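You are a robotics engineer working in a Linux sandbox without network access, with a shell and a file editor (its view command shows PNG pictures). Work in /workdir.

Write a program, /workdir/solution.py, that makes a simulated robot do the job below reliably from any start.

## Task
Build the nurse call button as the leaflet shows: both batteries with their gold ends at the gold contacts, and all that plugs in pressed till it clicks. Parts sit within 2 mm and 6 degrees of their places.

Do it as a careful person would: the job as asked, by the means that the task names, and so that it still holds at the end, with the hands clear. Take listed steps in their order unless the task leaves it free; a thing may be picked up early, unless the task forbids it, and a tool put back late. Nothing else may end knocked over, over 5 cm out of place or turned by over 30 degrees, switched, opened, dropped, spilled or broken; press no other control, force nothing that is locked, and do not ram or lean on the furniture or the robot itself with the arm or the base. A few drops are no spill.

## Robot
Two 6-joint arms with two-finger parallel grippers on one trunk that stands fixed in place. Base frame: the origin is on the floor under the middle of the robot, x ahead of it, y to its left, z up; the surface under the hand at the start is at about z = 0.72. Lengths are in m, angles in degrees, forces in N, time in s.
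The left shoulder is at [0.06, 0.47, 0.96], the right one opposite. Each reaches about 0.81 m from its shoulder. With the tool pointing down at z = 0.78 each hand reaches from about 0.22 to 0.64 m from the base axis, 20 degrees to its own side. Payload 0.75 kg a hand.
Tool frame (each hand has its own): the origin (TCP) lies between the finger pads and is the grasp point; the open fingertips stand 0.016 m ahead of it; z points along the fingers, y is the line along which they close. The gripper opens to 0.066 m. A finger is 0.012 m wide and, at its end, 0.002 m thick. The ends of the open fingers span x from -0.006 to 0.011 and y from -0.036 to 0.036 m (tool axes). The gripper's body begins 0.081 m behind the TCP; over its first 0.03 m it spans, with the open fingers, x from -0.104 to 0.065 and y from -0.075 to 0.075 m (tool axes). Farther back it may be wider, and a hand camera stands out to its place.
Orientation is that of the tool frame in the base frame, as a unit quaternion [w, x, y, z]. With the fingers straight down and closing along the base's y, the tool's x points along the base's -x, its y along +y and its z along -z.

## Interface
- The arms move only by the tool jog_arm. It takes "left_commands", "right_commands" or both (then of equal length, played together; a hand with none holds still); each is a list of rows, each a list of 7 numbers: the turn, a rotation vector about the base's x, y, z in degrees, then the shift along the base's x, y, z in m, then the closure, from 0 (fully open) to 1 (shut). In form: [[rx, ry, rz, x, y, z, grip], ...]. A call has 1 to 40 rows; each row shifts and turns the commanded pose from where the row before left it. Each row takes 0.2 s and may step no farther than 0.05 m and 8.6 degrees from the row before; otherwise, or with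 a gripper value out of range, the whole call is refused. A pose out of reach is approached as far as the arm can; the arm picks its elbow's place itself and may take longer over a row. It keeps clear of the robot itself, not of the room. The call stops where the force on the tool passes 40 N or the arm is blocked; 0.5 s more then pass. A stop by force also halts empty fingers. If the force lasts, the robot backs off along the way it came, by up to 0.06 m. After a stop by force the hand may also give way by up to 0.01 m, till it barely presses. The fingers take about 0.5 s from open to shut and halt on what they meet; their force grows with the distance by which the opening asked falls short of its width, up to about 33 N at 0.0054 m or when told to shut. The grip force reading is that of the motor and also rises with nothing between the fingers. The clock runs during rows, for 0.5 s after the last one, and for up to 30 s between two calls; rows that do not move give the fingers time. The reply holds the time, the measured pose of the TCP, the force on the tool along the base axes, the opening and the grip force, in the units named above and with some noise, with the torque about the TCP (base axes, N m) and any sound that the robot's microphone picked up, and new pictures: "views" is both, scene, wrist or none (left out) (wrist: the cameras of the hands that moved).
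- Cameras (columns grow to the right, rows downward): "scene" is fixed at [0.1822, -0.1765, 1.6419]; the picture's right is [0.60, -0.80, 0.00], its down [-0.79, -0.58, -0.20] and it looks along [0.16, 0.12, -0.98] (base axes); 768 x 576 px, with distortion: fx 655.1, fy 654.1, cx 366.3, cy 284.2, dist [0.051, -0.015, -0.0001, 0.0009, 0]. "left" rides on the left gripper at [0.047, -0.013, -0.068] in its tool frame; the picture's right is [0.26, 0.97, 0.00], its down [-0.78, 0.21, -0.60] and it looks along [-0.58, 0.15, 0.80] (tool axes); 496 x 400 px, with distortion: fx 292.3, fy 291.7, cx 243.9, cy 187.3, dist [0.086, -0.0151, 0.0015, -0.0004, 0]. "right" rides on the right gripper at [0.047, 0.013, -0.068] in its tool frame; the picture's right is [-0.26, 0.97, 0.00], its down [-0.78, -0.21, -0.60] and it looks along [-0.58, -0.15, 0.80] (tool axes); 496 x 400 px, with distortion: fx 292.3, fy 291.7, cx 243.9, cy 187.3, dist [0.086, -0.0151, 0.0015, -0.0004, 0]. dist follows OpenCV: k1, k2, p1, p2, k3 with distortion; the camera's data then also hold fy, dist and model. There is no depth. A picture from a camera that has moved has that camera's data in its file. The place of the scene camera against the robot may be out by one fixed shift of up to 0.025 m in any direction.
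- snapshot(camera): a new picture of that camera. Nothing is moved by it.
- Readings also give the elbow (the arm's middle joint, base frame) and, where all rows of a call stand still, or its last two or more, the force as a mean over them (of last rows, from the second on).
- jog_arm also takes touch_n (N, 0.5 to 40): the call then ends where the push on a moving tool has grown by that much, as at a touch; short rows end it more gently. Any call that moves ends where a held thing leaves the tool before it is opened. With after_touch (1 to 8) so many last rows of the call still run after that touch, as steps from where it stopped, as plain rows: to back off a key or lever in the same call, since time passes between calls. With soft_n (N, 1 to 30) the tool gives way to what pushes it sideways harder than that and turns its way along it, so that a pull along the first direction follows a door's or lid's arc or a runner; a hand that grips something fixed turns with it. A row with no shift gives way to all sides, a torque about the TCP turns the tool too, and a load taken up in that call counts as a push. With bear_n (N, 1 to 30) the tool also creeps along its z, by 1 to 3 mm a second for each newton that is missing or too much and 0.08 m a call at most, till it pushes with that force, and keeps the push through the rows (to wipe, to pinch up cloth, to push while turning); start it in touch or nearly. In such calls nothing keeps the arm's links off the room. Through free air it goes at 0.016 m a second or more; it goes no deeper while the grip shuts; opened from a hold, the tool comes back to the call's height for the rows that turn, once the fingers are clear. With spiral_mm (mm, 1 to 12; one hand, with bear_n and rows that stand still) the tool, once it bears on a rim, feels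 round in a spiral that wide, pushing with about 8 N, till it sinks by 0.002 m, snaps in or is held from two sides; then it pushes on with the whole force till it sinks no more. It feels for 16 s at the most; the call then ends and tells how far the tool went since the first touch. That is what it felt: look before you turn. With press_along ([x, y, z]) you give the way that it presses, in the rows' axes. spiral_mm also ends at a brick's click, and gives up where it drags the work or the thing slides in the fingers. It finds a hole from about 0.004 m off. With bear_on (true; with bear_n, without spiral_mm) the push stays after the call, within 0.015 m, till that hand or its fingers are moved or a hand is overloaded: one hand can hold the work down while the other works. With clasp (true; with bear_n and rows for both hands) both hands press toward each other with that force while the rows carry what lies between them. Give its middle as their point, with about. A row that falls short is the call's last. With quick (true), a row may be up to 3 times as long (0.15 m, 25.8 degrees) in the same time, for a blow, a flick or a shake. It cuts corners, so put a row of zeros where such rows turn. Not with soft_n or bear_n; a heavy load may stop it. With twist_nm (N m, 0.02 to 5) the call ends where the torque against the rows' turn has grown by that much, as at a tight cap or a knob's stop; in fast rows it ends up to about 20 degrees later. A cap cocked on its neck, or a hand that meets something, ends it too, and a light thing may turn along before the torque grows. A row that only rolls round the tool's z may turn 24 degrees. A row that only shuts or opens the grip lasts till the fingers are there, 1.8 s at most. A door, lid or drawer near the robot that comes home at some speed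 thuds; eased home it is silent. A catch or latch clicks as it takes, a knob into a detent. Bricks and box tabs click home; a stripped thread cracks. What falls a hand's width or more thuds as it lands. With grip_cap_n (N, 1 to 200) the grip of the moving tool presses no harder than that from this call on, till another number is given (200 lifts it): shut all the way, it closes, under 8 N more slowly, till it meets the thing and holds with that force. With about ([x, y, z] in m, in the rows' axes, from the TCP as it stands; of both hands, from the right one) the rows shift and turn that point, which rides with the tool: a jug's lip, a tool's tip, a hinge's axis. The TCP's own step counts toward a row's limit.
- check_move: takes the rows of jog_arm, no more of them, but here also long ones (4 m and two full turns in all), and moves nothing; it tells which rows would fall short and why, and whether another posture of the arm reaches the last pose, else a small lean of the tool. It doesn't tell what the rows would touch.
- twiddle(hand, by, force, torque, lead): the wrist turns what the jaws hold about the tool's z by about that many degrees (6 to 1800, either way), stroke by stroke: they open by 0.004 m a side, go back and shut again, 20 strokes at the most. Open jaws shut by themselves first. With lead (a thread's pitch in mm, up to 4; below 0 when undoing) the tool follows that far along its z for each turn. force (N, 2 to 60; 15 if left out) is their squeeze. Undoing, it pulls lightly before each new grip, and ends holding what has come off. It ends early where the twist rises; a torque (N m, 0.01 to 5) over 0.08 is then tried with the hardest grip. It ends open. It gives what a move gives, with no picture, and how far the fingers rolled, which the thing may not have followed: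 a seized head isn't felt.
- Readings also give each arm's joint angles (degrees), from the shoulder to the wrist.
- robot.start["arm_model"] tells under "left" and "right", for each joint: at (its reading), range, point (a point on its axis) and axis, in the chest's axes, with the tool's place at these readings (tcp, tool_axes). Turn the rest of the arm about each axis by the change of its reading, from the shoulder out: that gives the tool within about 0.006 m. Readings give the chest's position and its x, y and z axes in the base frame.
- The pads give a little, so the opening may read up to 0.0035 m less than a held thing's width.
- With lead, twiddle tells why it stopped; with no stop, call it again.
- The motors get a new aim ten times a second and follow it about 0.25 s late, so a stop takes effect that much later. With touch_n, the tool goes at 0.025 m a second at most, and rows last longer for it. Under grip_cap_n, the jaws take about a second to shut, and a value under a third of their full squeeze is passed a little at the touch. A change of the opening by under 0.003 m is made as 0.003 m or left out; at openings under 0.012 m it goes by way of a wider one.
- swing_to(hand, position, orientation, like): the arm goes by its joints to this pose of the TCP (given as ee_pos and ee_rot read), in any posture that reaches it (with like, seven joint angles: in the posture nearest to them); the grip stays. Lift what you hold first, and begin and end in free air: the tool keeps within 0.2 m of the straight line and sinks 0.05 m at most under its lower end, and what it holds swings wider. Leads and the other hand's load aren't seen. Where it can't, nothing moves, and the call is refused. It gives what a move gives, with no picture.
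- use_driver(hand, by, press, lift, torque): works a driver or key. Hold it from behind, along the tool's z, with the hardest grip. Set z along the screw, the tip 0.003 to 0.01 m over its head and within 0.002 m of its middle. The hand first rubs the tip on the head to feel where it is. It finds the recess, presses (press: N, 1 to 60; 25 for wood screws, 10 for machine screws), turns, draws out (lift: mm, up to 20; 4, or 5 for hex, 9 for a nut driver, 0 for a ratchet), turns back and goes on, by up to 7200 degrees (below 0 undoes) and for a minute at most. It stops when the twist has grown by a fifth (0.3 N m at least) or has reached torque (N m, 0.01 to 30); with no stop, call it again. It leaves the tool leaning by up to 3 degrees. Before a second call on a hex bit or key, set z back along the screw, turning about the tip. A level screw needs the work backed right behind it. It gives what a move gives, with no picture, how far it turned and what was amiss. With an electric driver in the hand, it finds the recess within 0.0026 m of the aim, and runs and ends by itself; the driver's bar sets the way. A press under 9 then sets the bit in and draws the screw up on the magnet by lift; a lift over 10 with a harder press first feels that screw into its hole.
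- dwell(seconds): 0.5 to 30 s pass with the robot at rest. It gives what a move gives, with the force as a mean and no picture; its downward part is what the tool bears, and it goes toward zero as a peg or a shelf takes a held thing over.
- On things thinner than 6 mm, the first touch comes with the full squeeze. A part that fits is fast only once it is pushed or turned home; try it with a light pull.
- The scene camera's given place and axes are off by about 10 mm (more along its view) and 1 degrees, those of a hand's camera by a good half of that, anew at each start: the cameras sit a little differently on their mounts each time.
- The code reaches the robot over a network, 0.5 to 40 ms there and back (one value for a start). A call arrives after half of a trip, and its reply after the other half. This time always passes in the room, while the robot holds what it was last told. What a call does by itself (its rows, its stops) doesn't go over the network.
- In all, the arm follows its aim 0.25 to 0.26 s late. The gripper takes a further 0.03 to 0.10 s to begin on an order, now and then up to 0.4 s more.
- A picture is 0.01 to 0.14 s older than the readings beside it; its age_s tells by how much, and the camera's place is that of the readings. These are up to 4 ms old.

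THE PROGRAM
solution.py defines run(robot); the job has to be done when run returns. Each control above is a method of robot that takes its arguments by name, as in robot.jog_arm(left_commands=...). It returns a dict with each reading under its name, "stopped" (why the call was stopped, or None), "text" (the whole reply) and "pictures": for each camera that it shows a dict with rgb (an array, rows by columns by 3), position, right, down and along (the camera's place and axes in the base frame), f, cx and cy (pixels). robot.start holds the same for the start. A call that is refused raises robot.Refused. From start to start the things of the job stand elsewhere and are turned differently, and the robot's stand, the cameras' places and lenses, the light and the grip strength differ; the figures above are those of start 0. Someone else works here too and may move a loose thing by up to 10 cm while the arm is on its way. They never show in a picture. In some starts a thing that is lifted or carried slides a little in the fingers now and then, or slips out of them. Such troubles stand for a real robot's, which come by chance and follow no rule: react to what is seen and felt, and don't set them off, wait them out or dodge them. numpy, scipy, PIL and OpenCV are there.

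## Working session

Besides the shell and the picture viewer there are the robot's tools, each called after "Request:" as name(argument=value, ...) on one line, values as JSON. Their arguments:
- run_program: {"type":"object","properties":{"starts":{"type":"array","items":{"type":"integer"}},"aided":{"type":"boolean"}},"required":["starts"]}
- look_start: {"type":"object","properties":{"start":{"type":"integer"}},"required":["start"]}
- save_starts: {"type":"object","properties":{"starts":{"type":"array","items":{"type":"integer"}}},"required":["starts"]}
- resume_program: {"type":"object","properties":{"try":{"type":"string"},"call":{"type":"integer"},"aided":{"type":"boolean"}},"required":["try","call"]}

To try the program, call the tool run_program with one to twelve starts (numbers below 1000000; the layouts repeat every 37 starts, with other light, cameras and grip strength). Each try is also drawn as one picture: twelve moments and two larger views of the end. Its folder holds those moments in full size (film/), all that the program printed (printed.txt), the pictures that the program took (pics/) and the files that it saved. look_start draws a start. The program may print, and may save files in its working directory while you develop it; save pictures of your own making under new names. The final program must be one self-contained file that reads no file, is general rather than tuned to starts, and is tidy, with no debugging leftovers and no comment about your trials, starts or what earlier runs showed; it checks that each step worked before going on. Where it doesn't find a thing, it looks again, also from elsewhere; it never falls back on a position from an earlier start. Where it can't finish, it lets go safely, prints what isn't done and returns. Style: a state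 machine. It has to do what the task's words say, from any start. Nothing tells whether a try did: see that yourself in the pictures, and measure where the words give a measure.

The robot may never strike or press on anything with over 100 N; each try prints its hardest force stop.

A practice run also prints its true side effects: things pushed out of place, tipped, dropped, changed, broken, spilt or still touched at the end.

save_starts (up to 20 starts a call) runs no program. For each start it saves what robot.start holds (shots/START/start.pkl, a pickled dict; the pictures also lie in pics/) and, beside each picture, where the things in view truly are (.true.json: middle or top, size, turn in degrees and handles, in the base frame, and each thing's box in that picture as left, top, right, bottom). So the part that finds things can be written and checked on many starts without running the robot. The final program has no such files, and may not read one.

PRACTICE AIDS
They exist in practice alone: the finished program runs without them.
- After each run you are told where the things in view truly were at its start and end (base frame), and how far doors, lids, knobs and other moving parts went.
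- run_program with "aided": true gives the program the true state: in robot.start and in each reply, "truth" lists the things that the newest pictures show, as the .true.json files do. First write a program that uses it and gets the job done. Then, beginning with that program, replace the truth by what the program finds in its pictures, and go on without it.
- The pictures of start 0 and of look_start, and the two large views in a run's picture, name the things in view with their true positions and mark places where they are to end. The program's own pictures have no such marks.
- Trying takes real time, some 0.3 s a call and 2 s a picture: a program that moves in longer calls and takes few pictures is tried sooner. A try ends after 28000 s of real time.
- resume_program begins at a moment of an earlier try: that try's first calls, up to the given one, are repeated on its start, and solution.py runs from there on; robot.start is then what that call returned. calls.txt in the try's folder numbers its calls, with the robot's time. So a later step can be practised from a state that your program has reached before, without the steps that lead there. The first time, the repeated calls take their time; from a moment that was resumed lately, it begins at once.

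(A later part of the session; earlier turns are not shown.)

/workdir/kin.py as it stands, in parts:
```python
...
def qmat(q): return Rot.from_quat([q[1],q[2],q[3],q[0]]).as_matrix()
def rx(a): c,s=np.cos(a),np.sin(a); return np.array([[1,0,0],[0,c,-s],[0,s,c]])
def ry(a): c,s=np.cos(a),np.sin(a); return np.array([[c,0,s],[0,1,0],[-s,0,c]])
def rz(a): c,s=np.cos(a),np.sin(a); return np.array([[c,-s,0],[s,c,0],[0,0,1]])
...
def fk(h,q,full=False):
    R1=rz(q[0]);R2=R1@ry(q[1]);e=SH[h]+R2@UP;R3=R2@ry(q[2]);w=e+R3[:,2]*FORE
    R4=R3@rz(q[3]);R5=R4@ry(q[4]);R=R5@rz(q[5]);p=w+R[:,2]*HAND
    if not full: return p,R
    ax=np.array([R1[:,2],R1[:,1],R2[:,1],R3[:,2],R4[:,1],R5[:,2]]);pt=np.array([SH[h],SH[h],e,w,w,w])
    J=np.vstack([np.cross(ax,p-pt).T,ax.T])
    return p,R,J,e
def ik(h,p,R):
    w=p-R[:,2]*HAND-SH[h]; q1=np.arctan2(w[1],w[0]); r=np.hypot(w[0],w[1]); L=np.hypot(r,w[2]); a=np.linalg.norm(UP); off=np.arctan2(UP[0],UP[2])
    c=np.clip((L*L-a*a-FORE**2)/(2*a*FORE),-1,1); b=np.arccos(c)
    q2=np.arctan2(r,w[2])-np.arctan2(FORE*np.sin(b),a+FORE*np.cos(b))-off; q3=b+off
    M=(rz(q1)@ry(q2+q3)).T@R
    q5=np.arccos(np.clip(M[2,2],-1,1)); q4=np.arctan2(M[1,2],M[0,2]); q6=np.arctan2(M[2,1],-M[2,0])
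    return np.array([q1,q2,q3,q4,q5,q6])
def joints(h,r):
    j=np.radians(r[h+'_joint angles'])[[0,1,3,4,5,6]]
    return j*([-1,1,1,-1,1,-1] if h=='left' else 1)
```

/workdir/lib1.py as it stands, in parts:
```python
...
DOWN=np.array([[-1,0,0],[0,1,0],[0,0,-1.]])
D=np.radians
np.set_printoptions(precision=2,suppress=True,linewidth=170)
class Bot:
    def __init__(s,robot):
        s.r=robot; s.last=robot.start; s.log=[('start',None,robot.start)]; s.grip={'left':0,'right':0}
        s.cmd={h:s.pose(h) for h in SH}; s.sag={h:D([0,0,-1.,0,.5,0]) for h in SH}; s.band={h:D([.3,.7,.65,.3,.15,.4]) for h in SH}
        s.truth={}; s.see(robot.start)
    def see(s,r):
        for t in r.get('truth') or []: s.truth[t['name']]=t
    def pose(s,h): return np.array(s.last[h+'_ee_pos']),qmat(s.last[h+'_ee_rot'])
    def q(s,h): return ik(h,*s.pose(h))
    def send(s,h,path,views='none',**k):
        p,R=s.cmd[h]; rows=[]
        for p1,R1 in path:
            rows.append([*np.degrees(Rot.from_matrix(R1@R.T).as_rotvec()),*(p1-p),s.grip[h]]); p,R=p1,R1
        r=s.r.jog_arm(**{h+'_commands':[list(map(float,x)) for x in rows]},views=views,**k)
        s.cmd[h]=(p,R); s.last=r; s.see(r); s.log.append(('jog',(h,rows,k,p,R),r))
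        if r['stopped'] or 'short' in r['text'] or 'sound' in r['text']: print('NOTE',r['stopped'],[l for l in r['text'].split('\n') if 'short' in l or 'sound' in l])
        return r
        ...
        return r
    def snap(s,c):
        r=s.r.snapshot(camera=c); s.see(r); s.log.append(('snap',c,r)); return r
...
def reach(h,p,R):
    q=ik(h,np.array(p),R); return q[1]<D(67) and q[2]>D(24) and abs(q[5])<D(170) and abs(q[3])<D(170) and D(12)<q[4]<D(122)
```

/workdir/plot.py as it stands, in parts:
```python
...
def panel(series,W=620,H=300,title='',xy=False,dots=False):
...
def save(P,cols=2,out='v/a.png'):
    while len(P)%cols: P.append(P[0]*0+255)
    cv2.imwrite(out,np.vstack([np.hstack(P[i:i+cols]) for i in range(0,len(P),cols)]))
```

Request:
run_program(starts=[0,24,33,13], aided=true)

```text
start 0: the program ran to its end; ended at 139 s after 86 calls; force stops 0; side effects: none; picture: runs/005_start0/film.png
truly, at the start (base frame, m): circuit board middle [0.495, 0.05, 0.741], turned -90.0 degrees; signal lamp middle [0.297, -0.022, 0.736], turned 144.0 degrees; round buzzer middle [0.462, -0.024, 0.735], turned 19.0 degrees; push switch middle [0.41, 0.055, 0.736], turned -90.0 degrees; radio module middle [0.365, 0.124, 0.735], turned -36.0 degrees; battery cell middle [0.279, -0.309, 0.736], turned 8.0 degrees; battery cell middle [0.383, -0.281, 0.736], turned -14.0 degrees; call unit cover middle [0.34, -0.135, 0.742], turned -90.0 degrees; round call key middle [0.28, -0.372, 0.737], turned -53.0 degrees; lamp lens middle [0.387, -0.243, 0.737], turned 172.0 degrees; purple work board middle [0.41, -0.135, 0.728], turned -90.0 degrees; call unit back middle [0.46, -0.135, 0.739], turned -90.0 degrees; call button leaflet middle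 [0.645, -0.135, 0.853], turned -90.0 degrees
truly, at the end (base frame, m): circuit board middle [0.495, 0.05, 0.741], turned -90.0 degrees; signal lamp middle [0.297, -0.022, 0.736], turned 144.0 degrees; round buzzer middle [0.462, -0.024, 0.735], turned 19.0 degrees; push switch middle [0.41, 0.055, 0.736], turned -90.0 degrees; radio module middle [0.365, 0.124, 0.735], turned -36.0 degrees; battery cell middle [0.279, -0.309, 0.736], turned 8.0 degrees; battery cell middle [0.383, -0.281, 0.736], turned -14.0 degrees; call unit cover middle [0.34, -0.135, 0.742], turned -90.0 degrees; round call key middle [0.28, -0.372, 0.737], turned -53.0 degrees; lamp lens middle [0.387, -0.243, 0.737], turned 172.0 degrees; call unit back middle [0.46, -0.135, 0.739], turned -90.0 degrees; purple work board middle [0.41, -0.135, 0.728], turned -90.0 degrees; call button leaflet middle [0.645, -0.135, 0.853], turned -90.0 degrees
4.6 ] dq [ -1.3   -2.03   8.85   4.57 -12.19  44.34] e [-0.9  -1.46  0.81  1.47 -1.77 -1.  ] t 114.3
left go [0.48 0.09 0.8 ] err [-0.85 -1.87 -0.3 ] dq [-0.45 -0.78  0.74  0.41 -1.82 -1.09] e [-0.71 -1.64  1.08  1.46 -1.9  -1.25] t 115.4
left go [0.48 0.09 0.8 ] err [ 0.05  0.83 -1.2 ] dq [ 0.2  -0.17  0.28 -0.01 -0.12  0.54] e [-0.21 -1.69  0.93  1.26 -1.78 -0.71] t 116.5
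left go [0.48 0.08 0.8 ] err [ 2.62 -2.68  5.57] dq [ -2.74   4.44 -10.05   6.8    9.36   5.06] e [-0.77 -0.06  0.25  1.54 -1.48 -0.83] t 118.1
left go [0.48 0.08 0.8 ] err [-2.08  0.92 -1.53] dq [ 0.03  0.22  0.61 -0.05 -0.   -0.12] e [-0.34  0.1   0.95  1.24 -1.48 -1.45] t 119.2
left go [0.48 0.08 0.8 ] err [ 2.52 -0.88  1.87] dq [ 0.01  0.16 -0.6   0.19  0.15  0.18] e [-0.41 -0.07  0.32  1.36 -1.49 -0.67] t 120.3
left go [0.48 0.04 0.82] err [-0.15 -0.73 -2.01] dq [ -2.77  10.73 -23.73  -2.04  16.96 -71.04] e [-0.54  0.98 -2.17  0.24  0.79 -0.7 ] t 123.3
left go [0.48 0.04 0.82] err [-0.05 -0.03  0.79] dq [ 0.23  1.05 -2.49 -0.51  2.27  0.77] e [ 0.07  1.57 -3.2   0.23  1.55  0.15] t 124.4
left go [0.48 0.04 0.82] err [ 0.85  0.97 -1.31] dq [ 0.01  0.59 -1.03 -0.01  0.76  0.05] e [-0.22  1.15 -2.6   0.2   1.14 -0.05] t 125.5
left go [0.47 0.08 0.82] err [-1.1   0.19 -2.49] dq [  2.45 -17.02  33.84   1.48 -23.19  56.68] e [-0.05 -1.33  0.41  1.43 -1.33 -0.66] t 128.1
left go [0.47 0.08 0.82] err [ 1.   -0.11 -0.49] dq [-0.12 -1.08  1.71  0.6  -2.16 -0.81] e [-0.76 -1.51  0.66  1.56 -1.35 -1.6 ] t 129.2
left go [0.47 0.08 0.82] err [ 0.1   0.09 -0.19] dq [-0.1  -0.18  0.25  0.14 -0.02 -0.14] e [-0.81 -1.5   0.6   1.69 -1.15 -1.68] t 130.3
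left go [0.46 0.09 0.83] err [-1.28 -1.78  0.77] dq [  3.66  -6.88  10.98 -12.99  -7.86 -13.59] e [ 0.09 -1.32  0.39  0.9  -1.   -0.8 ] t 132.2
left go [0.46 0.09 0.83] err [ 2.62 -2.18  4.17] dq [ 0.3   0.19 -0.21 -0.19  0.35  0.88] e [ 0.11  0.28 -0.52  0.88 -0.46 -0.2 ] t 133.4
left go [0.46 0.09 0.83] err [-4.68  2.82 -4.33] dq [ 0.02  0.19  0.39 -0.01  0.24 -0.2 ] e [-0.11  0.47 -0.42  1.43 -0.19 -1.33] t 134.5
left go [0.48 0.06 0.81] err [ 3.99 -0.59  3.72] dq [ -1.89   9.   -13.43   2.65   3.88  16.54] e [-0.65  0.08 -0.18  1.43 -1.33 -0.7 ] t 136.2
left go [0.48 0.06 0.81] err [-2.11  2.31 -6.08] dq [-0.16 -0.39  1.55 -0.35 -1.15 -0.17] e [-0.78 -1.47  0.19  1.28 -0.98 -1.27] t 137.4
left go [0.48 0.06 0.81] err [ 4.09 -0.79  3.42] dq [-0.13 -0.16 -0.93  0.45  0.65  0.22] e [-0.89 -1.56 -0.28  1.49 -0.85 -0.84] t 138.5
real 93.04303121566772

start 24: the program ran to its end; ended at 146 s after 86 calls; force stops 0; side effects: none; picture: runs/005_start24/film.png
truly, at the start (base frame, m): circuit board middle [0.445, 0.1, 0.741], turned -90.0 degrees; signal lamp middle [0.373, 0.184, 0.736], turned 100.0 degrees; round buzzer middle [0.34, -0.009, 0.735], turned 93.0 degrees; push switch middle [0.401, 0.074, 0.736], turned -137.0 degrees; radio module middle [0.239, 0.144, 0.735], turned -175.0 degrees; battery cell middle [0.35, -0.196, 0.736], turned -114.0 degrees; battery cell middle [0.433, -0.339, 0.736], turned -17.0 degrees; call unit cover middle [0.29, -0.085, 0.742], turned -90.0 degrees; round call key middle [0.252, -0.325, 0.737], turned -144.0 degrees; lamp lens middle [0.36, -0.267, 0.737], turned -176.0 degrees; purple work board middle [0.36, -0.085, 0.728], turned -90.0 degrees; call unit back middle [0.41, -0.085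, 0.739], turned -90.0 degrees; call button leaflet middle [0.595, -0.085, 0.853], turned -90.0 degrees
truly, at the end (base frame, m): circuit board middle [0.445, 0.1, 0.741], turned -90.0 degrees; signal lamp middle [0.373, 0.184, 0.736], turned 100.0 degrees; round buzzer middle [0.34, -0.009, 0.735], turned 93.0 degrees; push switch middle [0.401, 0.074, 0.736], turned -137.0 degrees; radio module middle [0.239, 0.144, 0.735], turned -175.0 degrees; battery cell middle [0.35, -0.196, 0.736], turned -114.0 degrees; battery cell middle [0.433, -0.339, 0.736], turned -17.0 degrees; call unit cover middle [0.29, -0.085, 0.742], turned -90.0 degrees; round call key middle [0.252, -0.325, 0.737], turned -144.0 degrees; lamp lens middle [0.36, -0.267, 0.737], turned -176.0 degrees; call unit back middle [0.41, -0.085, 0.739], turned -90.0 degrees; purple work board middle [0.36, -0.085, 0.728], turned -90.0 degrees; call button leaflet middle [0.595, -0.085, 0.853], turned -90.0 degrees
0.57] dq [ -1.11 -20.27  42.14   3.21 -47.   -47.46] e [-0.29 -0.08 -1.27  0.13  0.72 -0.53] t 114.4
left go [0.41 0.09 0.82] err [-1.02 -1.3   0.13] dq [ 0.25 -0.24  0.29 -0.79 -0.15 -0.41] e [ 0.52 -0.09 -1.26 -0.61  0.76  0.59] t 115.5
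left go [0.41 0.09 0.82] err [ 0.58  0.6  -0.07] dq [ 0.21 -0.    0.02 -0.14  0.04  1.12] e [ 0.33  0.55 -1.69 -0.23  0.89  0.83] t 116.7
left go [0.45 0.1  0.86] err [0.11 1.13 1.03] dq [ 11.75  21.31 -48.03 -23.02  51.89   7.37] e [ 0.27  2.07 -3.76 -0.35  1.77 -0.39] t 118.6
left go [0.45 0.1  0.86] err [-0.29 -0.77  0.03] dq [-0.06  0.76 -1.21 -0.12  0.81 -1.21] e [-0.17  2.16 -3.89 -0.4   1.98 -0.33] t 119.8
left go [0.45 0.1  0.86] err [-0.69 -0.37  0.13] dq [ 0.1   0.09 -0.13 -0.04  0.2   0.86] e [ 0.47  2.19 -3.92 -0.33  1.92  0.3 ] t 120.9
left go [0.43 0.1  0.84] err [ -2.52   5.97 -17.58] dq [-9.31  1.23  1.05 22.03  1.5  74.71] e [-0.78 -0.83 -0.64  1.24 -0.23  0.21] t 124.5
left go [0.43 0.1  0.84] err [ 2.38 -4.23 12.82] dq [-0.65 -3.02  1.97  1.04 -2.16 -0.1 ] e [-0.79 -0.99 -0.26  1.59 -0.33 -0.73] t 125.8
left go [0.43 0.1  0.84] err [-1.22  1.07  3.62] dq [-0.01  1.25  0.38  0.35  0.2  -0.13] e [-0.53  1.09 -0.89  1.66 -0.14 -0.64] t 127.0
left go [0.43 0.04 0.83] err [ 1.46 -2.06  0.07] dq [  -5.33    3.51   -5.14    3.32   -8.56 -135.22] e [ 0.16  0.89 -2.12 -1.08  0.07 -0.11] t 131.8
left go [0.43 0.04 0.83] err [-2.14  1.54 -4.43] dq [ 0.95 -0.21  0.07 -2.74  0.51  0.53] e [ 0.71 -0.59 -1.56 -1.32  0.53  0.77] t 132.9
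left go [0.43 0.04 0.83] err [ 3.06 -0.06  4.97] dq [-0.05 -0.08 -0.69  0.36  0.17  0.09] e [ 0.19 -0.44 -2.2  -1.3   0.26  0.92] t 134.1
left go [0.45 0.1  0.82] err [-4.66 -1.14  9.29] dq [  8.86  -3.43  10.33 -10.61   0.18 144.89] e [-0.21  0.76 -1.52  1.69 -0.56  0.19] t 139.0
left go [0.45 0.1  0.82] err [ 2.24 -1.04 -7.41] dq [-0.92  1.2  -0.62  3.59 -0.83 -0.74] e [-0.74  1.25 -2.45  1.87  0.   -0.72] t 140.2
left go [0.45 0.1  0.82] err [-3.46  1.76 -4.51] dq [ 0.07 -0.91  0.37 -0.41  0.87 -0.11] e [-0.07 -0.33 -1.82  1.31  0.25 -0.67] t 141.3
left go [0.45 0.14 0.81] err [ 3.21 -1.34  3.2 ] dq [  6.67 -14.82  28.57  -9.87 -27.27  44.81] e [-0.22 -1.43  0.99  1.01 -2.97 -0.14] t 143.5
left go [0.45 0.14 0.81] err [-0.09  0.46 -0.5 ] dq [-0.08 -1.1   2.81 -0.3  -2.92 -0.27] e [-0.9  -1.24  0.5   1.2  -2.4  -1.37] t 144.6
left go [0.45 0.14 0.81] err [ 2.11 -1.24  2.8 ] dq [-0.08  0.19 -0.49  0.19  0.57 -0.42] e [-0.9   0.29 -0.43  1.7  -2.12 -1.38] t 145.8
real 97.05008482933044

start 33: the program ran to its end; ended at 138 s after 86 calls; force stops 0; side effects: none; picture: runs/005_start33/film.png
truly, at the start (base frame, m): circuit board middle [0.495, 0.05, 0.741], turned -90.0 degrees; signal lamp middle [0.478, -0.023, 0.736], turned -140.0 degrees; round buzzer middle [0.402, -0.061, 0.735], turned 54.0 degrees; push switch middle [0.431, 0.007, 0.736], turned -13.0 degrees; radio module middle [0.267, 0.039, 0.726], turned -52.0 degrees; battery cell middle [0.456, -0.322, 0.736], turned -1.0 degrees; battery cell middle [0.418, -0.378, 0.736], turned -161.0 degrees; call unit cover middle [0.34, -0.135, 0.742], turned -90.0 degrees; round call key middle [0.264, -0.092, 0.733], turned -79.0 degrees; lamp lens middle [0.435, -0.273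, 0.737], turned 154.0 degrees; call unit back middle [0.46, -0.135, 0.739], turned -90.0 degrees; purple work board middle [0.41, -0.135, 0.728], turned -90.0 degrees; call button leaflet middle [0.645, -0.135, 0.853], turned -90.0 degrees
truly, at the end (base frame, m): circuit board middle [0.495, 0.05, 0.741], turned -90.0 degrees; signal lamp middle [0.478, -0.023, 0.736], turned -140.0 degrees; round buzzer middle [0.402, -0.061, 0.735], turned 54.0 degrees; push switch middle [0.431, 0.007, 0.736], turned -13.0 degrees; radio module middle [0.267, 0.039, 0.726], turned -52.0 degrees; battery cell middle [0.456, -0.322, 0.736], turned -1.0 degrees; battery cell middle [0.418, -0.378, 0.736], turned -161.0 degrees; call unit cover middle [0.34, -0.135, 0.742], turned -90.0 degrees; round call key middle [0.264, -0.092, 0.733], turned -79.0 degrees; lamp lens middle [0.435, -0.273, 0.737], turned 154.0 degrees; call unit back middle [0.46, -0.135, 0.739], turned -90.0 degrees; purple work board middle [0.41, -0.135, 0.728], turned -90.0 degrees; call button leaflet middle [0.645, -0.135, 0.853], turned -90.0 degrees
1.25  0.13 -1.6 ] dq [ -1.33  -2.21   8.13   4.47 -11.77  44.24] e [-0.54 -1.45  0.69  1.31 -1.47 -0.23] t 114.2
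left go [0.48 0.09 0.8 ] err [ 0.05 -0.37 -0.1 ] dq [-0.01 -0.58  0.9   0.18 -1.3  -0.2 ] e [-0.29 -1.63  1.04  1.4  -1.81 -1.14] t 115.3
left go [0.48 0.09 0.8 ] err [ 0.05 -0.37  0.1 ] dq [-0.01 -0.18  0.35  0.09 -0.34 -0.11] e [-0.28 -1.79  1.4   1.49 -2.18 -1.25] t 116.5
left go [0.48 0.08 0.8 ] err [ 2.02 -2.58  3.97] dq [-2.64  4.33 -9.54  6.76  8.86  5.22] e [-0.49 -0.55  1.17  1.48 -2.42 -0.4 ] t 118.0
left go [0.48 0.08 0.8 ] err [-0.88  2.52 -5.23] dq [ 0.05 -0.16  1.08 -0.01 -0.54  0.05] e [-0.14 -1.89  1.3   1.23 -1.68 -0.74] t 119.2
left go [0.48 0.08 0.8 ] err [ 1.42 -0.58  4.27] dq [-0.15  0.06 -1.17  0.07  1.04 -0.18] e [-0.7  -0.54  0.6   1.51 -1.96 -1.63] t 120.3
left go [0.48 0.04 0.82] err [-0.25 -2.83 -0.01] dq [ -2.84  11.02 -23.8   -1.63  16.55 -71.27] e [-0.27  1.27 -2.95  0.19  1.49 -0.19] t 123.2
left go [0.48 0.04 0.82] err [1.55 1.77 0.09] dq [ 0.44  1.76 -3.55 -0.69  3.44  1.44] e [ 0.06  0.79 -1.96  0.33  0.64  0.17] t 124.4
left go [0.48 0.04 0.82] err [-2.75  0.97 -5.71] dq [-0.27 -0.49  0.99  0.14 -0.85 -0.44] e [-0.29 -0.71 -1.54  0.55  0.69 -0.18] t 125.5
left go [0.47 0.08 0.82] err [ 4.1  -0.91  4.51] dq [  2.73 -16.69  32.36   1.37 -22.43  57.18] e [-0.2  -1.56  1.09  1.5  -1.73 -0.61] t 128.1
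left go [0.47 0.08 0.82] err [-1.8  -1.51 -0.09] dq [-0.51 -0.85  2.62  0.95 -2.42 -1.23] e [-0.56 -1.26  0.45  1.5  -1.01 -1.41] t 129.2
left go [0.47 0.08 0.82] err [1.9  1.19 2.21] dq [ 0.24  0.3  -0.64  0.    0.71  0.  ] e [-0.29  0.34 -0.82  1.58 -0.75 -1.05] t 130.3
left go [0.46 0.09 0.83] err [-1.98 -1.78 -2.03] dq [  3.38  -6.68  11.08 -12.75  -7.99 -13.56] e [-0.13 -1.17  0.21  1.39 -0.64 -1.34] t 132.1
left go [0.46 0.09 0.83] err [ 1.82 -0.88  2.87] dq [ 0.16 -0.11 -0.28  0.49  0.41  0.07] e [ 0.03 -1.27 -0.22  1.12 -1.05 -0.25] t 133.2
left go [0.46 0.09 0.83] err [-2.18  0.92 -2.33] dq [ 0.16 -0.1   0.87 -0.87 -0.71  0.33] e [-0.01 -1.04  0.09  1.07 -0.57 -0.3 ] t 134.4
left go [0.48 0.06 0.81] err [ 0.09 -1.79  0.92] dq [ -1.95   9.04 -13.21   2.91   4.38  17.11] e [-0.46  0.12 -0.53  1.49 -0.75 -0.34] t 136.1
left go [0.48 0.06 0.81] err [-0.21  1.61 -2.58] dq [ 0.16 -0.24  0.67 -0.18 -0.48 -0.04] e [ 0.   -1.49  0.68  1.02 -1.14 -1.02] t 137.2
left go [0.48 0.06 0.81] err [ 2.49 -1.69  2.22] dq [-0.14 -0.21 -0.09  0.12 -0.09 -0.07] e [-0.65 -1.71  0.22  1.64 -1.42 -1.07] t 138.4
real 93.17042088508606

start 13: the program ran to its end; ended at 149 s after 86 calls; force stops 0; side effects: none; picture: runs/005_start13/film.png
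truly, at the start (base frame, m): circuit board middle [0.445, 0.2, 0.741], turned -90.0 degrees; signal lamp middle [0.282, 0.145, 0.736], turned -162.0 degrees; round buzzer middle [0.305, 0.177, 0.735], turned 97.0 degrees; push switch middle [0.345, 0.111, 0.736], turned 25.0 degrees; radio module middle [0.239, 0.13, 0.735], turned -170.0 degrees; battery cell middle [0.279, -0.169, 0.736], turned 41.0 degrees; battery cell middle [0.339, -0.121, 0.736], turned -77.0 degrees; call unit cover middle [0.29, 0.015, 0.742], turned -90.0 degrees; round call key middle [0.361, -0.185, 0.737], turned -23.0 degrees; lamp lens middle [0.356, -0.235, 0.737], turned -112.0 degrees; call unit back middle [0.41, 0.015, 0.739], turned -90.0 degrees; purple work board middle [0.36, 0.015, 0.728], turned -90.0 degrees; call button leaflet middle [0.595, 0.015, 0.853], turned -90.0 degrees
truly, at the end (base frame, m): circuit board middle [0.445, 0.2, 0.741], turned -90.0 degrees; signal lamp middle [0.282, 0.145, 0.736], turned -162.0 degrees; round buzzer middle [0.305, 0.177, 0.735], turned 97.0 degrees; push switch middle [0.345, 0.111, 0.736], turned 25.0 degrees; radio module middle [0.239, 0.13, 0.735], turned -170.0 degrees; battery cell middle [0.279, -0.169, 0.736], turned 41.0 degrees; battery cell middle [0.339, -0.121, 0.736], turned -77.0 degrees; call unit cover middle [0.29, 0.015, 0.742], turned -90.0 degrees; round call key middle [0.361, -0.185, 0.737], turned -23.0 degrees; lamp lens middle [0.356, -0.235, 0.737], turned -112.0 degrees; call unit back middle [0.41, 0.015, 0.739], turned -90.0 degrees; purple work board middle [0.36, 0.015, 0.728], turned -90.0 degrees; call button leaflet middle [0.595, 0.015, 0.853], turned -90.0 degrees
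.86] dq [  9.7   -2.66  -2.2  -20.03   2.53   0.42] e [ 0.1  -0.78 -0.84 -0.62  0.32  0.36] t 119.5
left go [0.45 0.18 0.87] err [-3.32 -0.19 -2.94] dq [-0.09 -0.24  0.84 -0.12 -0.42  0.04] e [-0.27 -0.73 -0.27 -0.61  0.34  0.23] t 120.7
left go [0.45 0.18 0.87] err [ 1.68 -1.09  3.86] dq [ 0.22  0.05 -0.73  0.01  0.31  0.07] e [ 0.34  0.46 -0.83 -0.32  0.12  0.37] t 121.8
left go [0.44 0.21 0.83] err [-1.92  1.62 -2.8 ] dq [ -4.42  -2.3   12.28  15.32 -12.75  76.87] e [-0.9  -1.16  0.54  1.5  -0.76 -0.31] t 125.4
left go [0.44 0.21 0.83] err [0.08 0.72 0.7 ] dq [-0.65 -0.43  0.07  1.52 -0.58 -0.67] e [-1.   -1.15  0.58  1.54 -1.08 -1.26] t 126.6
left go [0.44 0.21 0.83] err [-0.12 -0.98  0.5 ] dq [-0.09  0.01  0.12  0.03 -0.31 -0.15] e [-0.81 -0.32  0.55  1.18 -1.   -0.89] t 127.7
left go [0.43 0.23 0.82] err [1.1  0.37 2.16] dq [  7.47  -7.7   16.69 -14.69 -17.15 -31.8 ] e [-0.27 -0.75  0.34  0.67 -0.65 -0.69] t 130.3
left go [0.43 0.23 0.82] err [ 0.9  -0.43  0.96] dq [-0.06  0.4  -0.21 -0.08  0.35  0.2 ] e [-0.84  0.89 -1.19  0.93  0.18 -0.42] t 131.4
left go [0.43 0.23 0.82] err [ 1.5   0.27 -0.44] dq [-0.06  0.24 -0.23  0.26  0.53 -0.53] e [-0.8   0.59 -0.72  1.16 -0.12 -1.33] t 132.6
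left go [0.43 0.24 0.8 ] err [-4.05  0.83 -0.2 ] dq [ -1.19  -0.71   6.33   2.2  -12.41  44.82] e [-1.   -0.69  0.36  1.93 -1.32 -1.24] t 134.9
left go [0.43 0.24 0.8 ] err [ 1.85 -2.67  0.5 ] dq [-0.12  0.11 -0.21  0.76 -0.9  -0.71] e [-0.89  0.5  -0.5   2.27 -1.2  -2.53] t 136.1
left go [0.43 0.24 0.8 ] err [-0.35  2.33 -0.2 ] dq [ 0.1  -0.21  0.43  0.35  0.11 -0.49] e [-0.5  -1.02  1.07  1.9  -1.78 -1.89] t 137.2
left go [0.41 0.17 0.83] err [ 1.64 -4.25 -1.79] dq [ -17.49    9.23  -23.6    25.88   30.24 -114.83] e [ 0.03  0.61 -1.29 -0.72  0.51  0.38] t 140.8
left go [0.41 0.17 0.83] err [ 0.24 -0.25  0.71] dq [ 1.13  0.22 -1.06 -2.62  2.29  2.28] e [ 0.49  0.56 -0.99 -0.93  0.22  1.22] t 141.9
left go [0.41 0.17 0.83] err [-0.06  1.25 -1.39] dq [-0.14 -0.05  0.29  0.39 -0.29  0.04] e [-0.14 -0.65  0.1  -0.52  0.03  0.81] t 143.1
left go [0.43 0.23 0.8 ] err [ 1.12 -0.48  6.27] dq [ 13.27  -7.7   19.08 -16.07 -25.95 114.83] e [-0.53 -0.51  1.02  1.84 -1.79 -1.32] t 146.8
left go [0.43 0.23 0.8 ] err [-0.78  0.62 -5.13] dq [-0.99  0.33  0.92  2.96 -1.82 -2.36] e [-1.05  0.22  1.01  2.15 -1.52 -2.27] t 148.0
left go [0.43 0.23 0.8 ] err [-0.88 -0.68 -0.03] dq [ 0.08 -0.67 -0.01 -0.29  0.27 -0.15] e [-0.47 -1.39  0.71  1.98 -2.   -2.  ] t 149.2
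real 104.85196495056152
```

```bash
cd /workdir; ls runs; for d in $(ls -d runs/*|tail -4); do tail -1 $d/printed.txt; grep -c NOTE $d/printed.txt; done; d=$(ls -d runs/*|tail -1); sed 's/  */ /g' $d/printed.txt | head -24
```

```text
003_start0
004_start0
005_start0
005_start13
005_start24
005_start33
real 93.04303121566772
0
real 104.85196495056152
0
real 97.05008482933044
0
real 93.17042088508606
0
left go [0.3 0.36 0.95] err [ 1. -0.8 9.8] dq [ 36.42 -34.18 64.03 -0.06 -31.14 36.07] e [-0.19 0.2 0.81 0.58 -1.13 -0.49] t 3.2
right go [ 0.42 -0.1 0.81] err [-5.62 -4.68 -5.37] dq [ 16.17 22.81 4.58 4.75 -46.06 -2.84] e [ 0.22 0.83 -1.62 0.33 0.52 -0.67] t 5.9
right go [ 0.42 -0.1 0.81] err [6.48 4.52 5.53] dq [-0.08 0.13 -1.27 0.03 0.17 -0.27] e [-0.16 0.57 -1.39 -0.12 0.42 0.09] t 7.1
right go [ 0.42 -0.1 0.81] err [-0.22 -1.38 -2.07] dq [ 0.21 -0.26 1.54 -0.26 -0.4 0.76] e [ 0.38 -0.98 -0.21 0.11 0.16 0.31] t 8.2
right go [ 0.44 -0.13 0.8 ] err [-0.66 0.69 2.81] dq [-4.63 4.19 -7.44 0.83 12.79 10.97] e [-0.25 0.88 -1.8 0.43 0.59 0.05] t 9.7
right go [ 0.44 -0.13 0.8 ] err [ 1.04 -0.41 0.11] dq [-0.02 0.46 -0.29 -0.29 0.13 -0.26] e [-0.09 0.91 -1.84 0.34 0.81 -0.82] t 10.9
right go [ 0.44 -0.13 0.8 ] err [-1.96 0.39 0.11] dq [-0.05 0.03 -0.04 0.51 0.22 -0.07] e [-0.1 0.5 -1.49 0.29 0.38 -0.31] t 12.0
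right go [ 0.44 -0.13 0.82] err [2.24 0. 0.02] dq [ 0.99 0.24 -4.04 -1.39 5.22 -60.79] e [ 0.81 0.56 -1.21 -1.23 -0.02 0.79] t 15.0
right go [ 0.44 -0.13 0.82] err [-1.86 0.3 -2.98] dq [ 0.46 -0.35 0.63 -0.92 -0.4 1.17] e [ 0.58 -1.09 -0.06 -1. -0.2 1.19] t 16.1
right go [ 0.44 -0.13 0.82] err [0.84 0.3 1.82] dq [-0.24 -0.25 -0.15 0.23 0.11 -0.41] e [ 0.33 -0.96 -1.26 -1.39 0.01 1.09] t 17.2
right go [ 0.43 -0.16 0.82] err [1.63 0.23 2.74] dq [ 3.51 0.84 -0.28 -15.56 8.17 67.55] e [ 0.23 1.01 -1.98 0.36 0.9 0.44] t 20.0
right go [ 0.43 -0.16 0.82] err [-0.27 0.73 -0.16] dq [-0.69 0.57 -0.72 2.35 0.89 -1.44] e [-0.27 1.01 -1.96 0.47 1. -0.51] t 21.1
right go [ 0.43 -0.16 0.82] err [ 0.43 -1.07 0.04] dq [ 0.1 0. 0.02 -0.49 0.11 -0.16] e [ 0.39 0.24 -1.03 0.02 0.74 -0.17] t 22.3
right go [ 0.42 -0.1 0.86] err [-1.3 4.88 -0.23] dq [ 3.57 -1.85 -6.62 5.22 3.69 -55.18] e [ 0.51 -0.97 -0.87 -1.05 0.21 0.41] t 24.8
right go [ 0.42 -0.1 0.86] err [ 0.9 -2.72 -3.13] dq [ 0.12 -0.58 1.08 -1.67 -0.53 0.58] e [ 0.62 -1.13 0.05 -1.16 0.16 1.14] t 25.9
right go [ 0.42 -0.1 0.86] err [-0.2 0.18 1.37] dq [ 0.11 -0.16 -0.37 0.49 0.25 -0.07] e [ 0.62 -1.04 -1.13 -0.65 0.24 0.43] t 27.1
right go [ 0.42 -0.22 0.86] err [-0.99 -0.57 2.99] dq [-14.79 -15.81 29.07 11.42 -18.92 -15.51] e [ 0.29 -0.61 0.12 -1.41 -0.59 1.21] t 29.0
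right go [ 0.42 -0.22 0.86] err [ 0.31 -0.17 -0.31] dq [ 0.27 0.43 -0.04 -0.76 -0.53 0.87] e [ 0.77 0.78 -0.93 -1.56 -0.43 1.95] t 30.2
right go [ 0.42 -0.22 0.86] err [-1.49 1.13 -0.01] dq [-0.12 -0.01 -0.04 0.46 0.16 -0.06] e [ 0.04 -0. -0.87 -1.22 -0.35 1.2 ] t 31.3
right go [ 0.43 -0.08 0.84] err [ 2.82 0.75 -4.83] dq [ 15.29 31.37 -53.3 -11.9 38.18 59.78] e [ 0.11 0.37 -1.41 0.08 0.81 0.16] t 33.7
right go [ 0.43 -0.08 0.84] err [ 1.62 -0.95 -0.03] dq [-0.53 -0.41 -0.24 1.9 1.16 -1.79] e [-0.15 -0.93 -1.56 0.31 1.1 -0.02] t 34.9
right go [ 0.43 -0.08 0.84] err [-0.88 -0.25 1.37] dq [ 0.33 0.1 -0.15 -0.37 0.29 0.62] e [ 0.35 0.6 -1.58 -0.16 0.8 0.48] t 36.0
right go [ 0.44 -0.15 0.8 ] err [ 0.76 -3.23 0.21] dq [ -5.56 -16.67 39.7 -4.85 -39.68 -76.48] e [ 0.58 -1.08 0.54 -2.04 -1.02 1.86] t 39.4
right go [ 0.44 -0.15 0.8 ] err [-2.74 1.87 -0.09] dq [ 0.83 -0.28 0.81 -1.88 -1.52 2.18] e [ 0.97 -0.89 0.2 -2.57 -0.74 2.89] t 40.5
```

```bash
cd /workdir; cat > an2.py <<'EOF'
import pickle,sys,glob
from kin import *
from plot import *
np.set_printoptions(precision=2,suppress=True,linewidth=170)
rows=[]
for d in sorted(glob.glob('runs/005*')):
    log=pickle.load(open(d+'/log.pkl','rb')); prev=log[0][2]
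    for kind,a,r in log[1:]:
        h=a[0]; pc,Rc=a[3],a[4]
        p,R=np.array(r[h+'_ee_pos']),qmat(r[h+'_ee_rot'])
        qc=ik(h,pc,Rc);q=ik(h,p,R);q0=ik(h,np.array(prev[h+'_ee_pos']),qmat(prev[h+'_ee_rot']))
        J=fk(h,q,True)[2]; tau=-J.T@np.r_[r[h+'_force'],r[h+'_wrist_torque']]
        rows.append((d,h,np.degrees(q),np.degrees(qc-q),np.degrees(q-q0),tau,np.degrees(q-joints(h,r)))); prev=r
E=np.array([r[3] for r in rows]);Q=np.array([r[2] for r in rows]);DQ=np.array([r[4] for r in rows]);T=np.array([r[5] for r in rows])
print(np.array([r[6] for r in rows]).std(0))
P=[]
for j in range(6):
    P.append(panel([(np.arcsinh(DQ[:,j]*4)[m],E[:,j][m]) for m in [np.array([r[1]==h for r in rows]) for h in ('left','right')]],xy=True,dots=True,title='e%d vs asinh dq'%(j+1),W=460))
    P.append(panel([(Q[:,j][m],E[:,j][m]) for m in (DQ[:,j]>.1,DQ[:,j]<-.1)],xy=True,dots=True,title='e%d vs q'%(j+1),W=460))
    P.append(panel([(E[:,j][m],T[:,j][m]) for m in (DQ[:,j]>.1,DQ[:,j]<-.1)],xy=True,dots=True,title='tau%d vs e'%(j+1),W=460))
save(P,3)
EOF
python3 an2.py
```

```text
[0.04 0.06 0.11 0.07 0.1  0.1 ]
```

View /workdir/v/a.png

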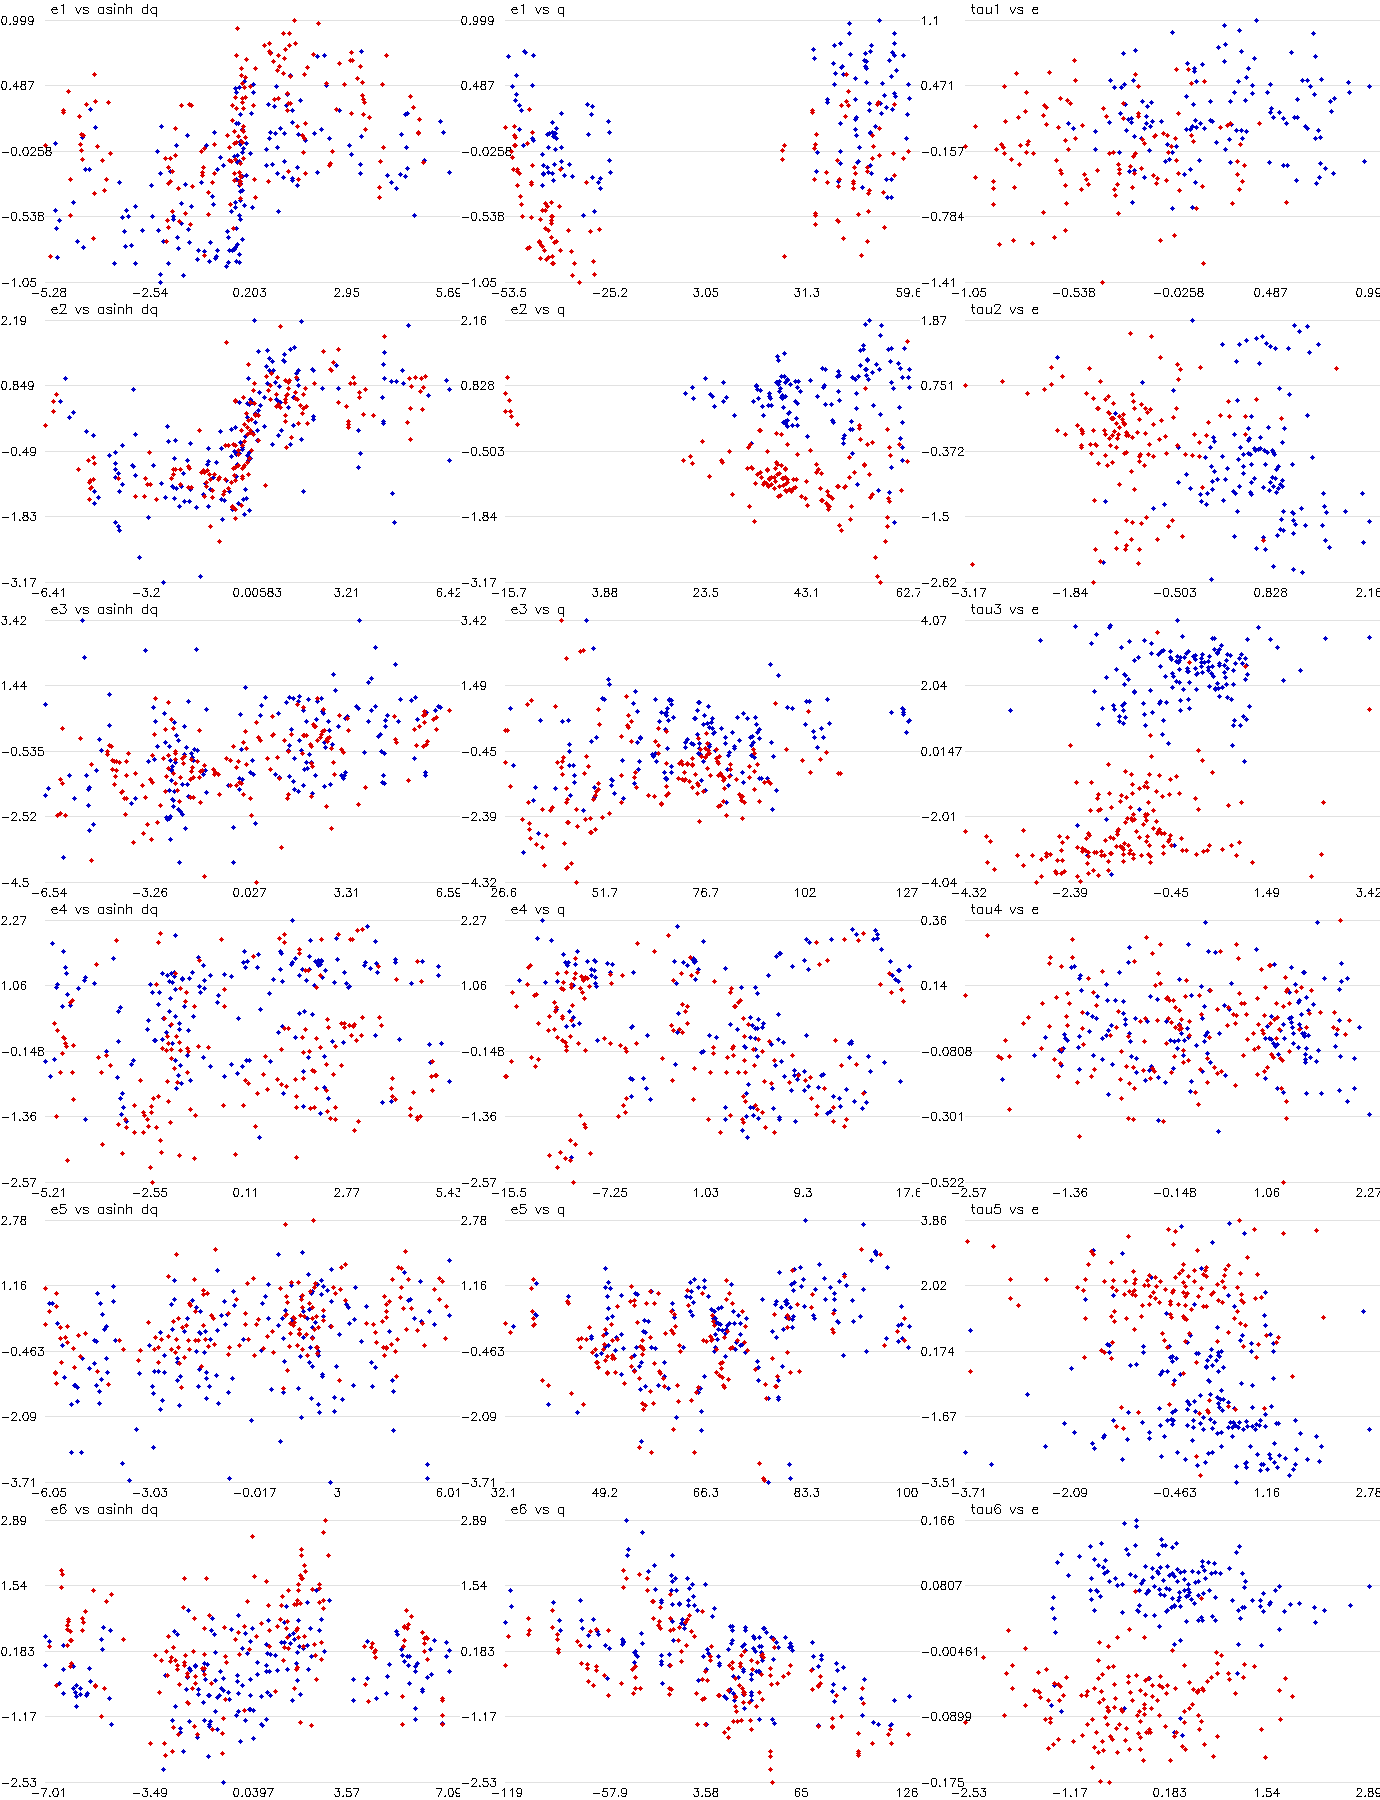

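```bash
cd /workdir; python3 - <<'EOF'
s=open('lib1.py').read()
s=s.replace("    def snap(s,c):","""    def swing(s,h,p,R):
        x,y,z,w=Rot.from_matrix(R).as_quat()
        q=np.degrees(ik(h,np.array(p),R))*([-1,1,1,-1,1,-1] if h=='left' else 1)
        r=s.r.swing_to(hand=h,position=list(map(float,p)),orientation=[float(v) for v in (w,x,y,z)],like=[float(v) for v in (q[0],q[1],0,*q[2:])])
        s.cmd[h]=(np.array(p,float),R); s.last=r; s.see(r); s.log.append(('swing',(h,None,{},np.array(p,float),R),r)); return r
    def goq(s,h,qc,views='none',hold=2,**k):
        q0=ik(h,*s.cmd[h]); n=1
        while True:
            path=[fk(h,q0+(qc-q0)*t) for t in np.arange(0,n+1)/n]
            if all(np.linalg.norm(a[0]-b[0])<0.035 and Rot.from_matrix(a[1]@b[1].T).magnitude()<D(8) for a,b in zip(path,path[1:])): break
            n+=1
        return s.send(h,path[1:]+[path[-1]]*hold,views,**k)
    def snap(s,c):""").replace("print(","log(")
s=s.replace("class Bot:","LOG=open('log.txt','w')\ndef log(*a): print(*a,file=LOG,flush=True)\nclass Bot:")
open('lib1.py','w').write(s)
EOF
cat kin.py lib1.py > solution.py; cat >> solution.py <<'EOF'
def run(robot):
    b=Bot(robot); t0=time.time()
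    rng=np.random.default_rng(int(robot.start['left_ee_pos'][0]*1e4))
    for h,s in (('right',-1),('left',1)):
        b.swing(h,[0.33,0.33*s,0.92],DOWN)
        log(b.last['text'])
    for h,s in (('right',-1),('left',1)):
        n=0
        while n<8:
            yaw=rng.uniform(-80,110)*s; R=rz(D(yaw))@rx(D(rng.uniform(-20,20)))@ry(D(rng.uniform(-30,10)))@DOWN
            p=np.array([rng.uniform(0.25,0.45),s*rng.uniform(-0.1,0.25),rng.uniform(0.82,0.86)])
            if not reach(h,p,R): continue
            n+=1; q=ik(h,p,R)
            b.goq(h,q); b.goq(h,q)
            for k in range(4):
                q=q+D(rng.choice([-1,1],6)*rng.uniform(1.6,2.2,6)*[.6,1,1,.6,.6,.6]) if k%2==0 else ik(h,p,R)
                b.goq(h,q)
            for k in range(3):
                q=q+D(rng.uniform(-.3,.3,6)); b.goq(h,q)
        b.swing(h,[0.33,0.33*s,0.92],DOWN)
    log('real',time.time()-t0)
    b.save()
EOF
```

```text
(no output)
```

Request:
run_program(starts=[7,27,32])

```text
start 7: the program ran to its end; ended at 197 s after 148 calls; force stops 0; side effects: none; picture: runs/006_start7/film.png
truly, at the start (base frame, m): circuit board middle [0.595, 0.2, 0.741], turned -90.0 degrees; signal lamp middle [0.388, 0.337, 0.726], turned -130.0 degrees; round buzzer middle [0.492, 0.127, 0.735], turned -124.0 degrees; push switch middle [0.505, 0.169, 0.736], turned 130.0 degrees; radio module middle [0.361, 0.253, 0.726], turned 12.0 degrees; battery cell middle [0.532, -0.12, 0.736], turned -138.0 degrees; battery cell middle [0.385, -0.215, 0.736], turned 15.0 degrees; call unit cover middle [0.44, 0.015, 0.742], turned -90.0 degrees; round call key middle [0.566, -0.223, 0.737], turned 75.0 degrees; lamp lens middle [0.377, 0.044, 0.737], turned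 95.0 degrees; purple work board middle [0.51, 0.015, 0.728], turned -90.0 degrees; call unit back middle [0.56, 0.015, 0.739], turned -90.0 degrees; call button leaflet middle [0.745, 0.015, 0.853], turned -90.0 degrees
truly, at the end (base frame, m): circuit board middle [0.595, 0.2, 0.741], turned -90.0 degrees; signal lamp middle [0.388, 0.337, 0.726], turned -130.0 degrees; round buzzer middle [0.492, 0.127, 0.735], turned -124.0 degrees; push switch middle [0.505, 0.169, 0.736], turned 130.0 degrees; radio module middle [0.361, 0.253, 0.726], turned 12.0 degrees; battery cell middle [0.532, -0.12, 0.736], turned -138.0 degrees; battery cell middle [0.385, -0.215, 0.736], turned 15.0 degrees; call unit cover middle [0.44, 0.015, 0.742], turned -90.0 degrees; round call key middle [0.566, -0.223, 0.737], turned 75.0 degrees; lamp lens middle [0.377, 0.044, 0.737], turned 95.0 degrees; purple work board middle [0.51, 0.015, 0.728], turned -90.0 degrees; call unit back middle [0.56, 0.015, 0.739], turned -90.0 degrees

start 27: the program ran to its end; ended at 202 s after 148 calls; force stops 0; side effects: none; picture: runs/006_start27/film.png
truly, at the start (base frame, m): circuit board middle [0.595, 0.25, 0.741], turned -90.0 degrees; signal lamp middle [0.387, 0.395, 0.727], turned -163.0 degrees; round buzzer middle [0.461, 0.252, 0.735], turned 25.0 degrees; push switch middle [0.51, 0.255, 0.736], turned -90.0 degrees; radio module middle [0.5, 0.322, 0.735], turned 159.0 degrees; battery cell middle [0.52, -0.123, 0.736], turned 44.0 degrees; battery cell middle [0.383, -0.105, 0.736], turned -31.0 degrees; call unit cover middle [0.429, 0.114, 0.742], turned 64.0 degrees; round call key middle [0.6, -0.163, 0.737], turned 90.0 degrees; lamp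 lens middle [0.482, -0.03, 0.737], turned 170.0 degrees; purple work board middle [0.51, 0.065, 0.728], turned -90.0 degrees; call unit back middle [0.56, 0.065, 0.739], turned -90.0 degrees
truly, at the end (base frame, m): circuit board middle [0.595, 0.25, 0.741], turned -90.0 degrees; signal lamp middle [0.387, 0.395, 0.727], turned -163.0 degrees; round buzzer middle [0.461, 0.252, 0.735], turned 25.0 degrees; push switch middle [0.51, 0.255, 0.736], turned -90.0 degrees; radio module middle [0.5, 0.322, 0.735], turned 159.0 degrees; battery cell middle [0.52, -0.123, 0.736], turned 44.0 degrees; battery cell middle [0.383, -0.105, 0.736], turned -31.0 degrees; call unit cover middle [0.429, 0.114, 0.742], turned 64.0 degrees; round call key middle [0.6, -0.163, 0.737], turned 90.0 degrees; lamp lens middle [0.482, -0.03, 0.737], turned 170.0 degrees; purple work board middle [0.51, 0.065, 0.728], turned -90.0 degrees; call unit back middle [0.56, 0.065, 0.739], turned -90.0 degrees

start 32: the program ran to its end; ended at 199 s after 148 calls; force stops 0; side effects: none; picture: runs/006_start32/film.png
truly, at the start (base frame, m): circuit board middle [0.595, 0.15, 0.741], turned -90.0 degrees; signal lamp middle [0.572, 0.075, 0.736], turned 155.0 degrees; round buzzer middle [0.504, 0.126, 0.735], turned 98.0 degrees; push switch middle [0.51, 0.155, 0.736], turned -90.0 degrees; radio module middle [0.355, 0.136, 0.726], turned 1.0 degrees; battery cell middle [0.56, -0.212, 0.736], turned 48.0 degrees; battery cell middle [0.502, -0.237, 0.736], turned 139.0 degrees; call unit cover middle [0.427, -0.02, 0.742], turned -60.0 degrees; round call key middle [0.365, -0.305, 0.733], turned -108.0 degrees; lamp lens middle [0.399, -0.144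, 0.737], turned -146.0 degrees; purple work board middle [0.51, -0.035, 0.728], turned -90.0 degrees; call unit back middle [0.56, -0.035, 0.739], turned -90.0 degrees
truly, at the end (base frame, m): circuit board middle [0.595, 0.15, 0.741], turned -90.0 degrees; signal lamp middle [0.572, 0.075, 0.736], turned 155.0 degrees; round buzzer middle [0.504, 0.126, 0.735], turned 98.0 degrees; push switch middle [0.51, 0.155, 0.736], turned -90.0 degrees; radio module middle [0.355, 0.136, 0.726], turned 1.0 degrees; battery cell middle [0.56, -0.212, 0.736], turned 48.0 degrees; battery cell middle [0.502, -0.237, 0.736], turned 139.0 degrees; call unit cover middle [0.427, -0.02, 0.742], turned -60.0 degrees; round call key middle [0.365, -0.305, 0.733], turned -108.0 degrees; lamp lens middle [0.399, -0.144, 0.737], turned -146.0 degrees; purple work board middle [0.51, -0.035, 0.728], turned -90.0 degrees; call unit back middle [0.56, -0.035, 0.739], turned -90.0 degrees
```

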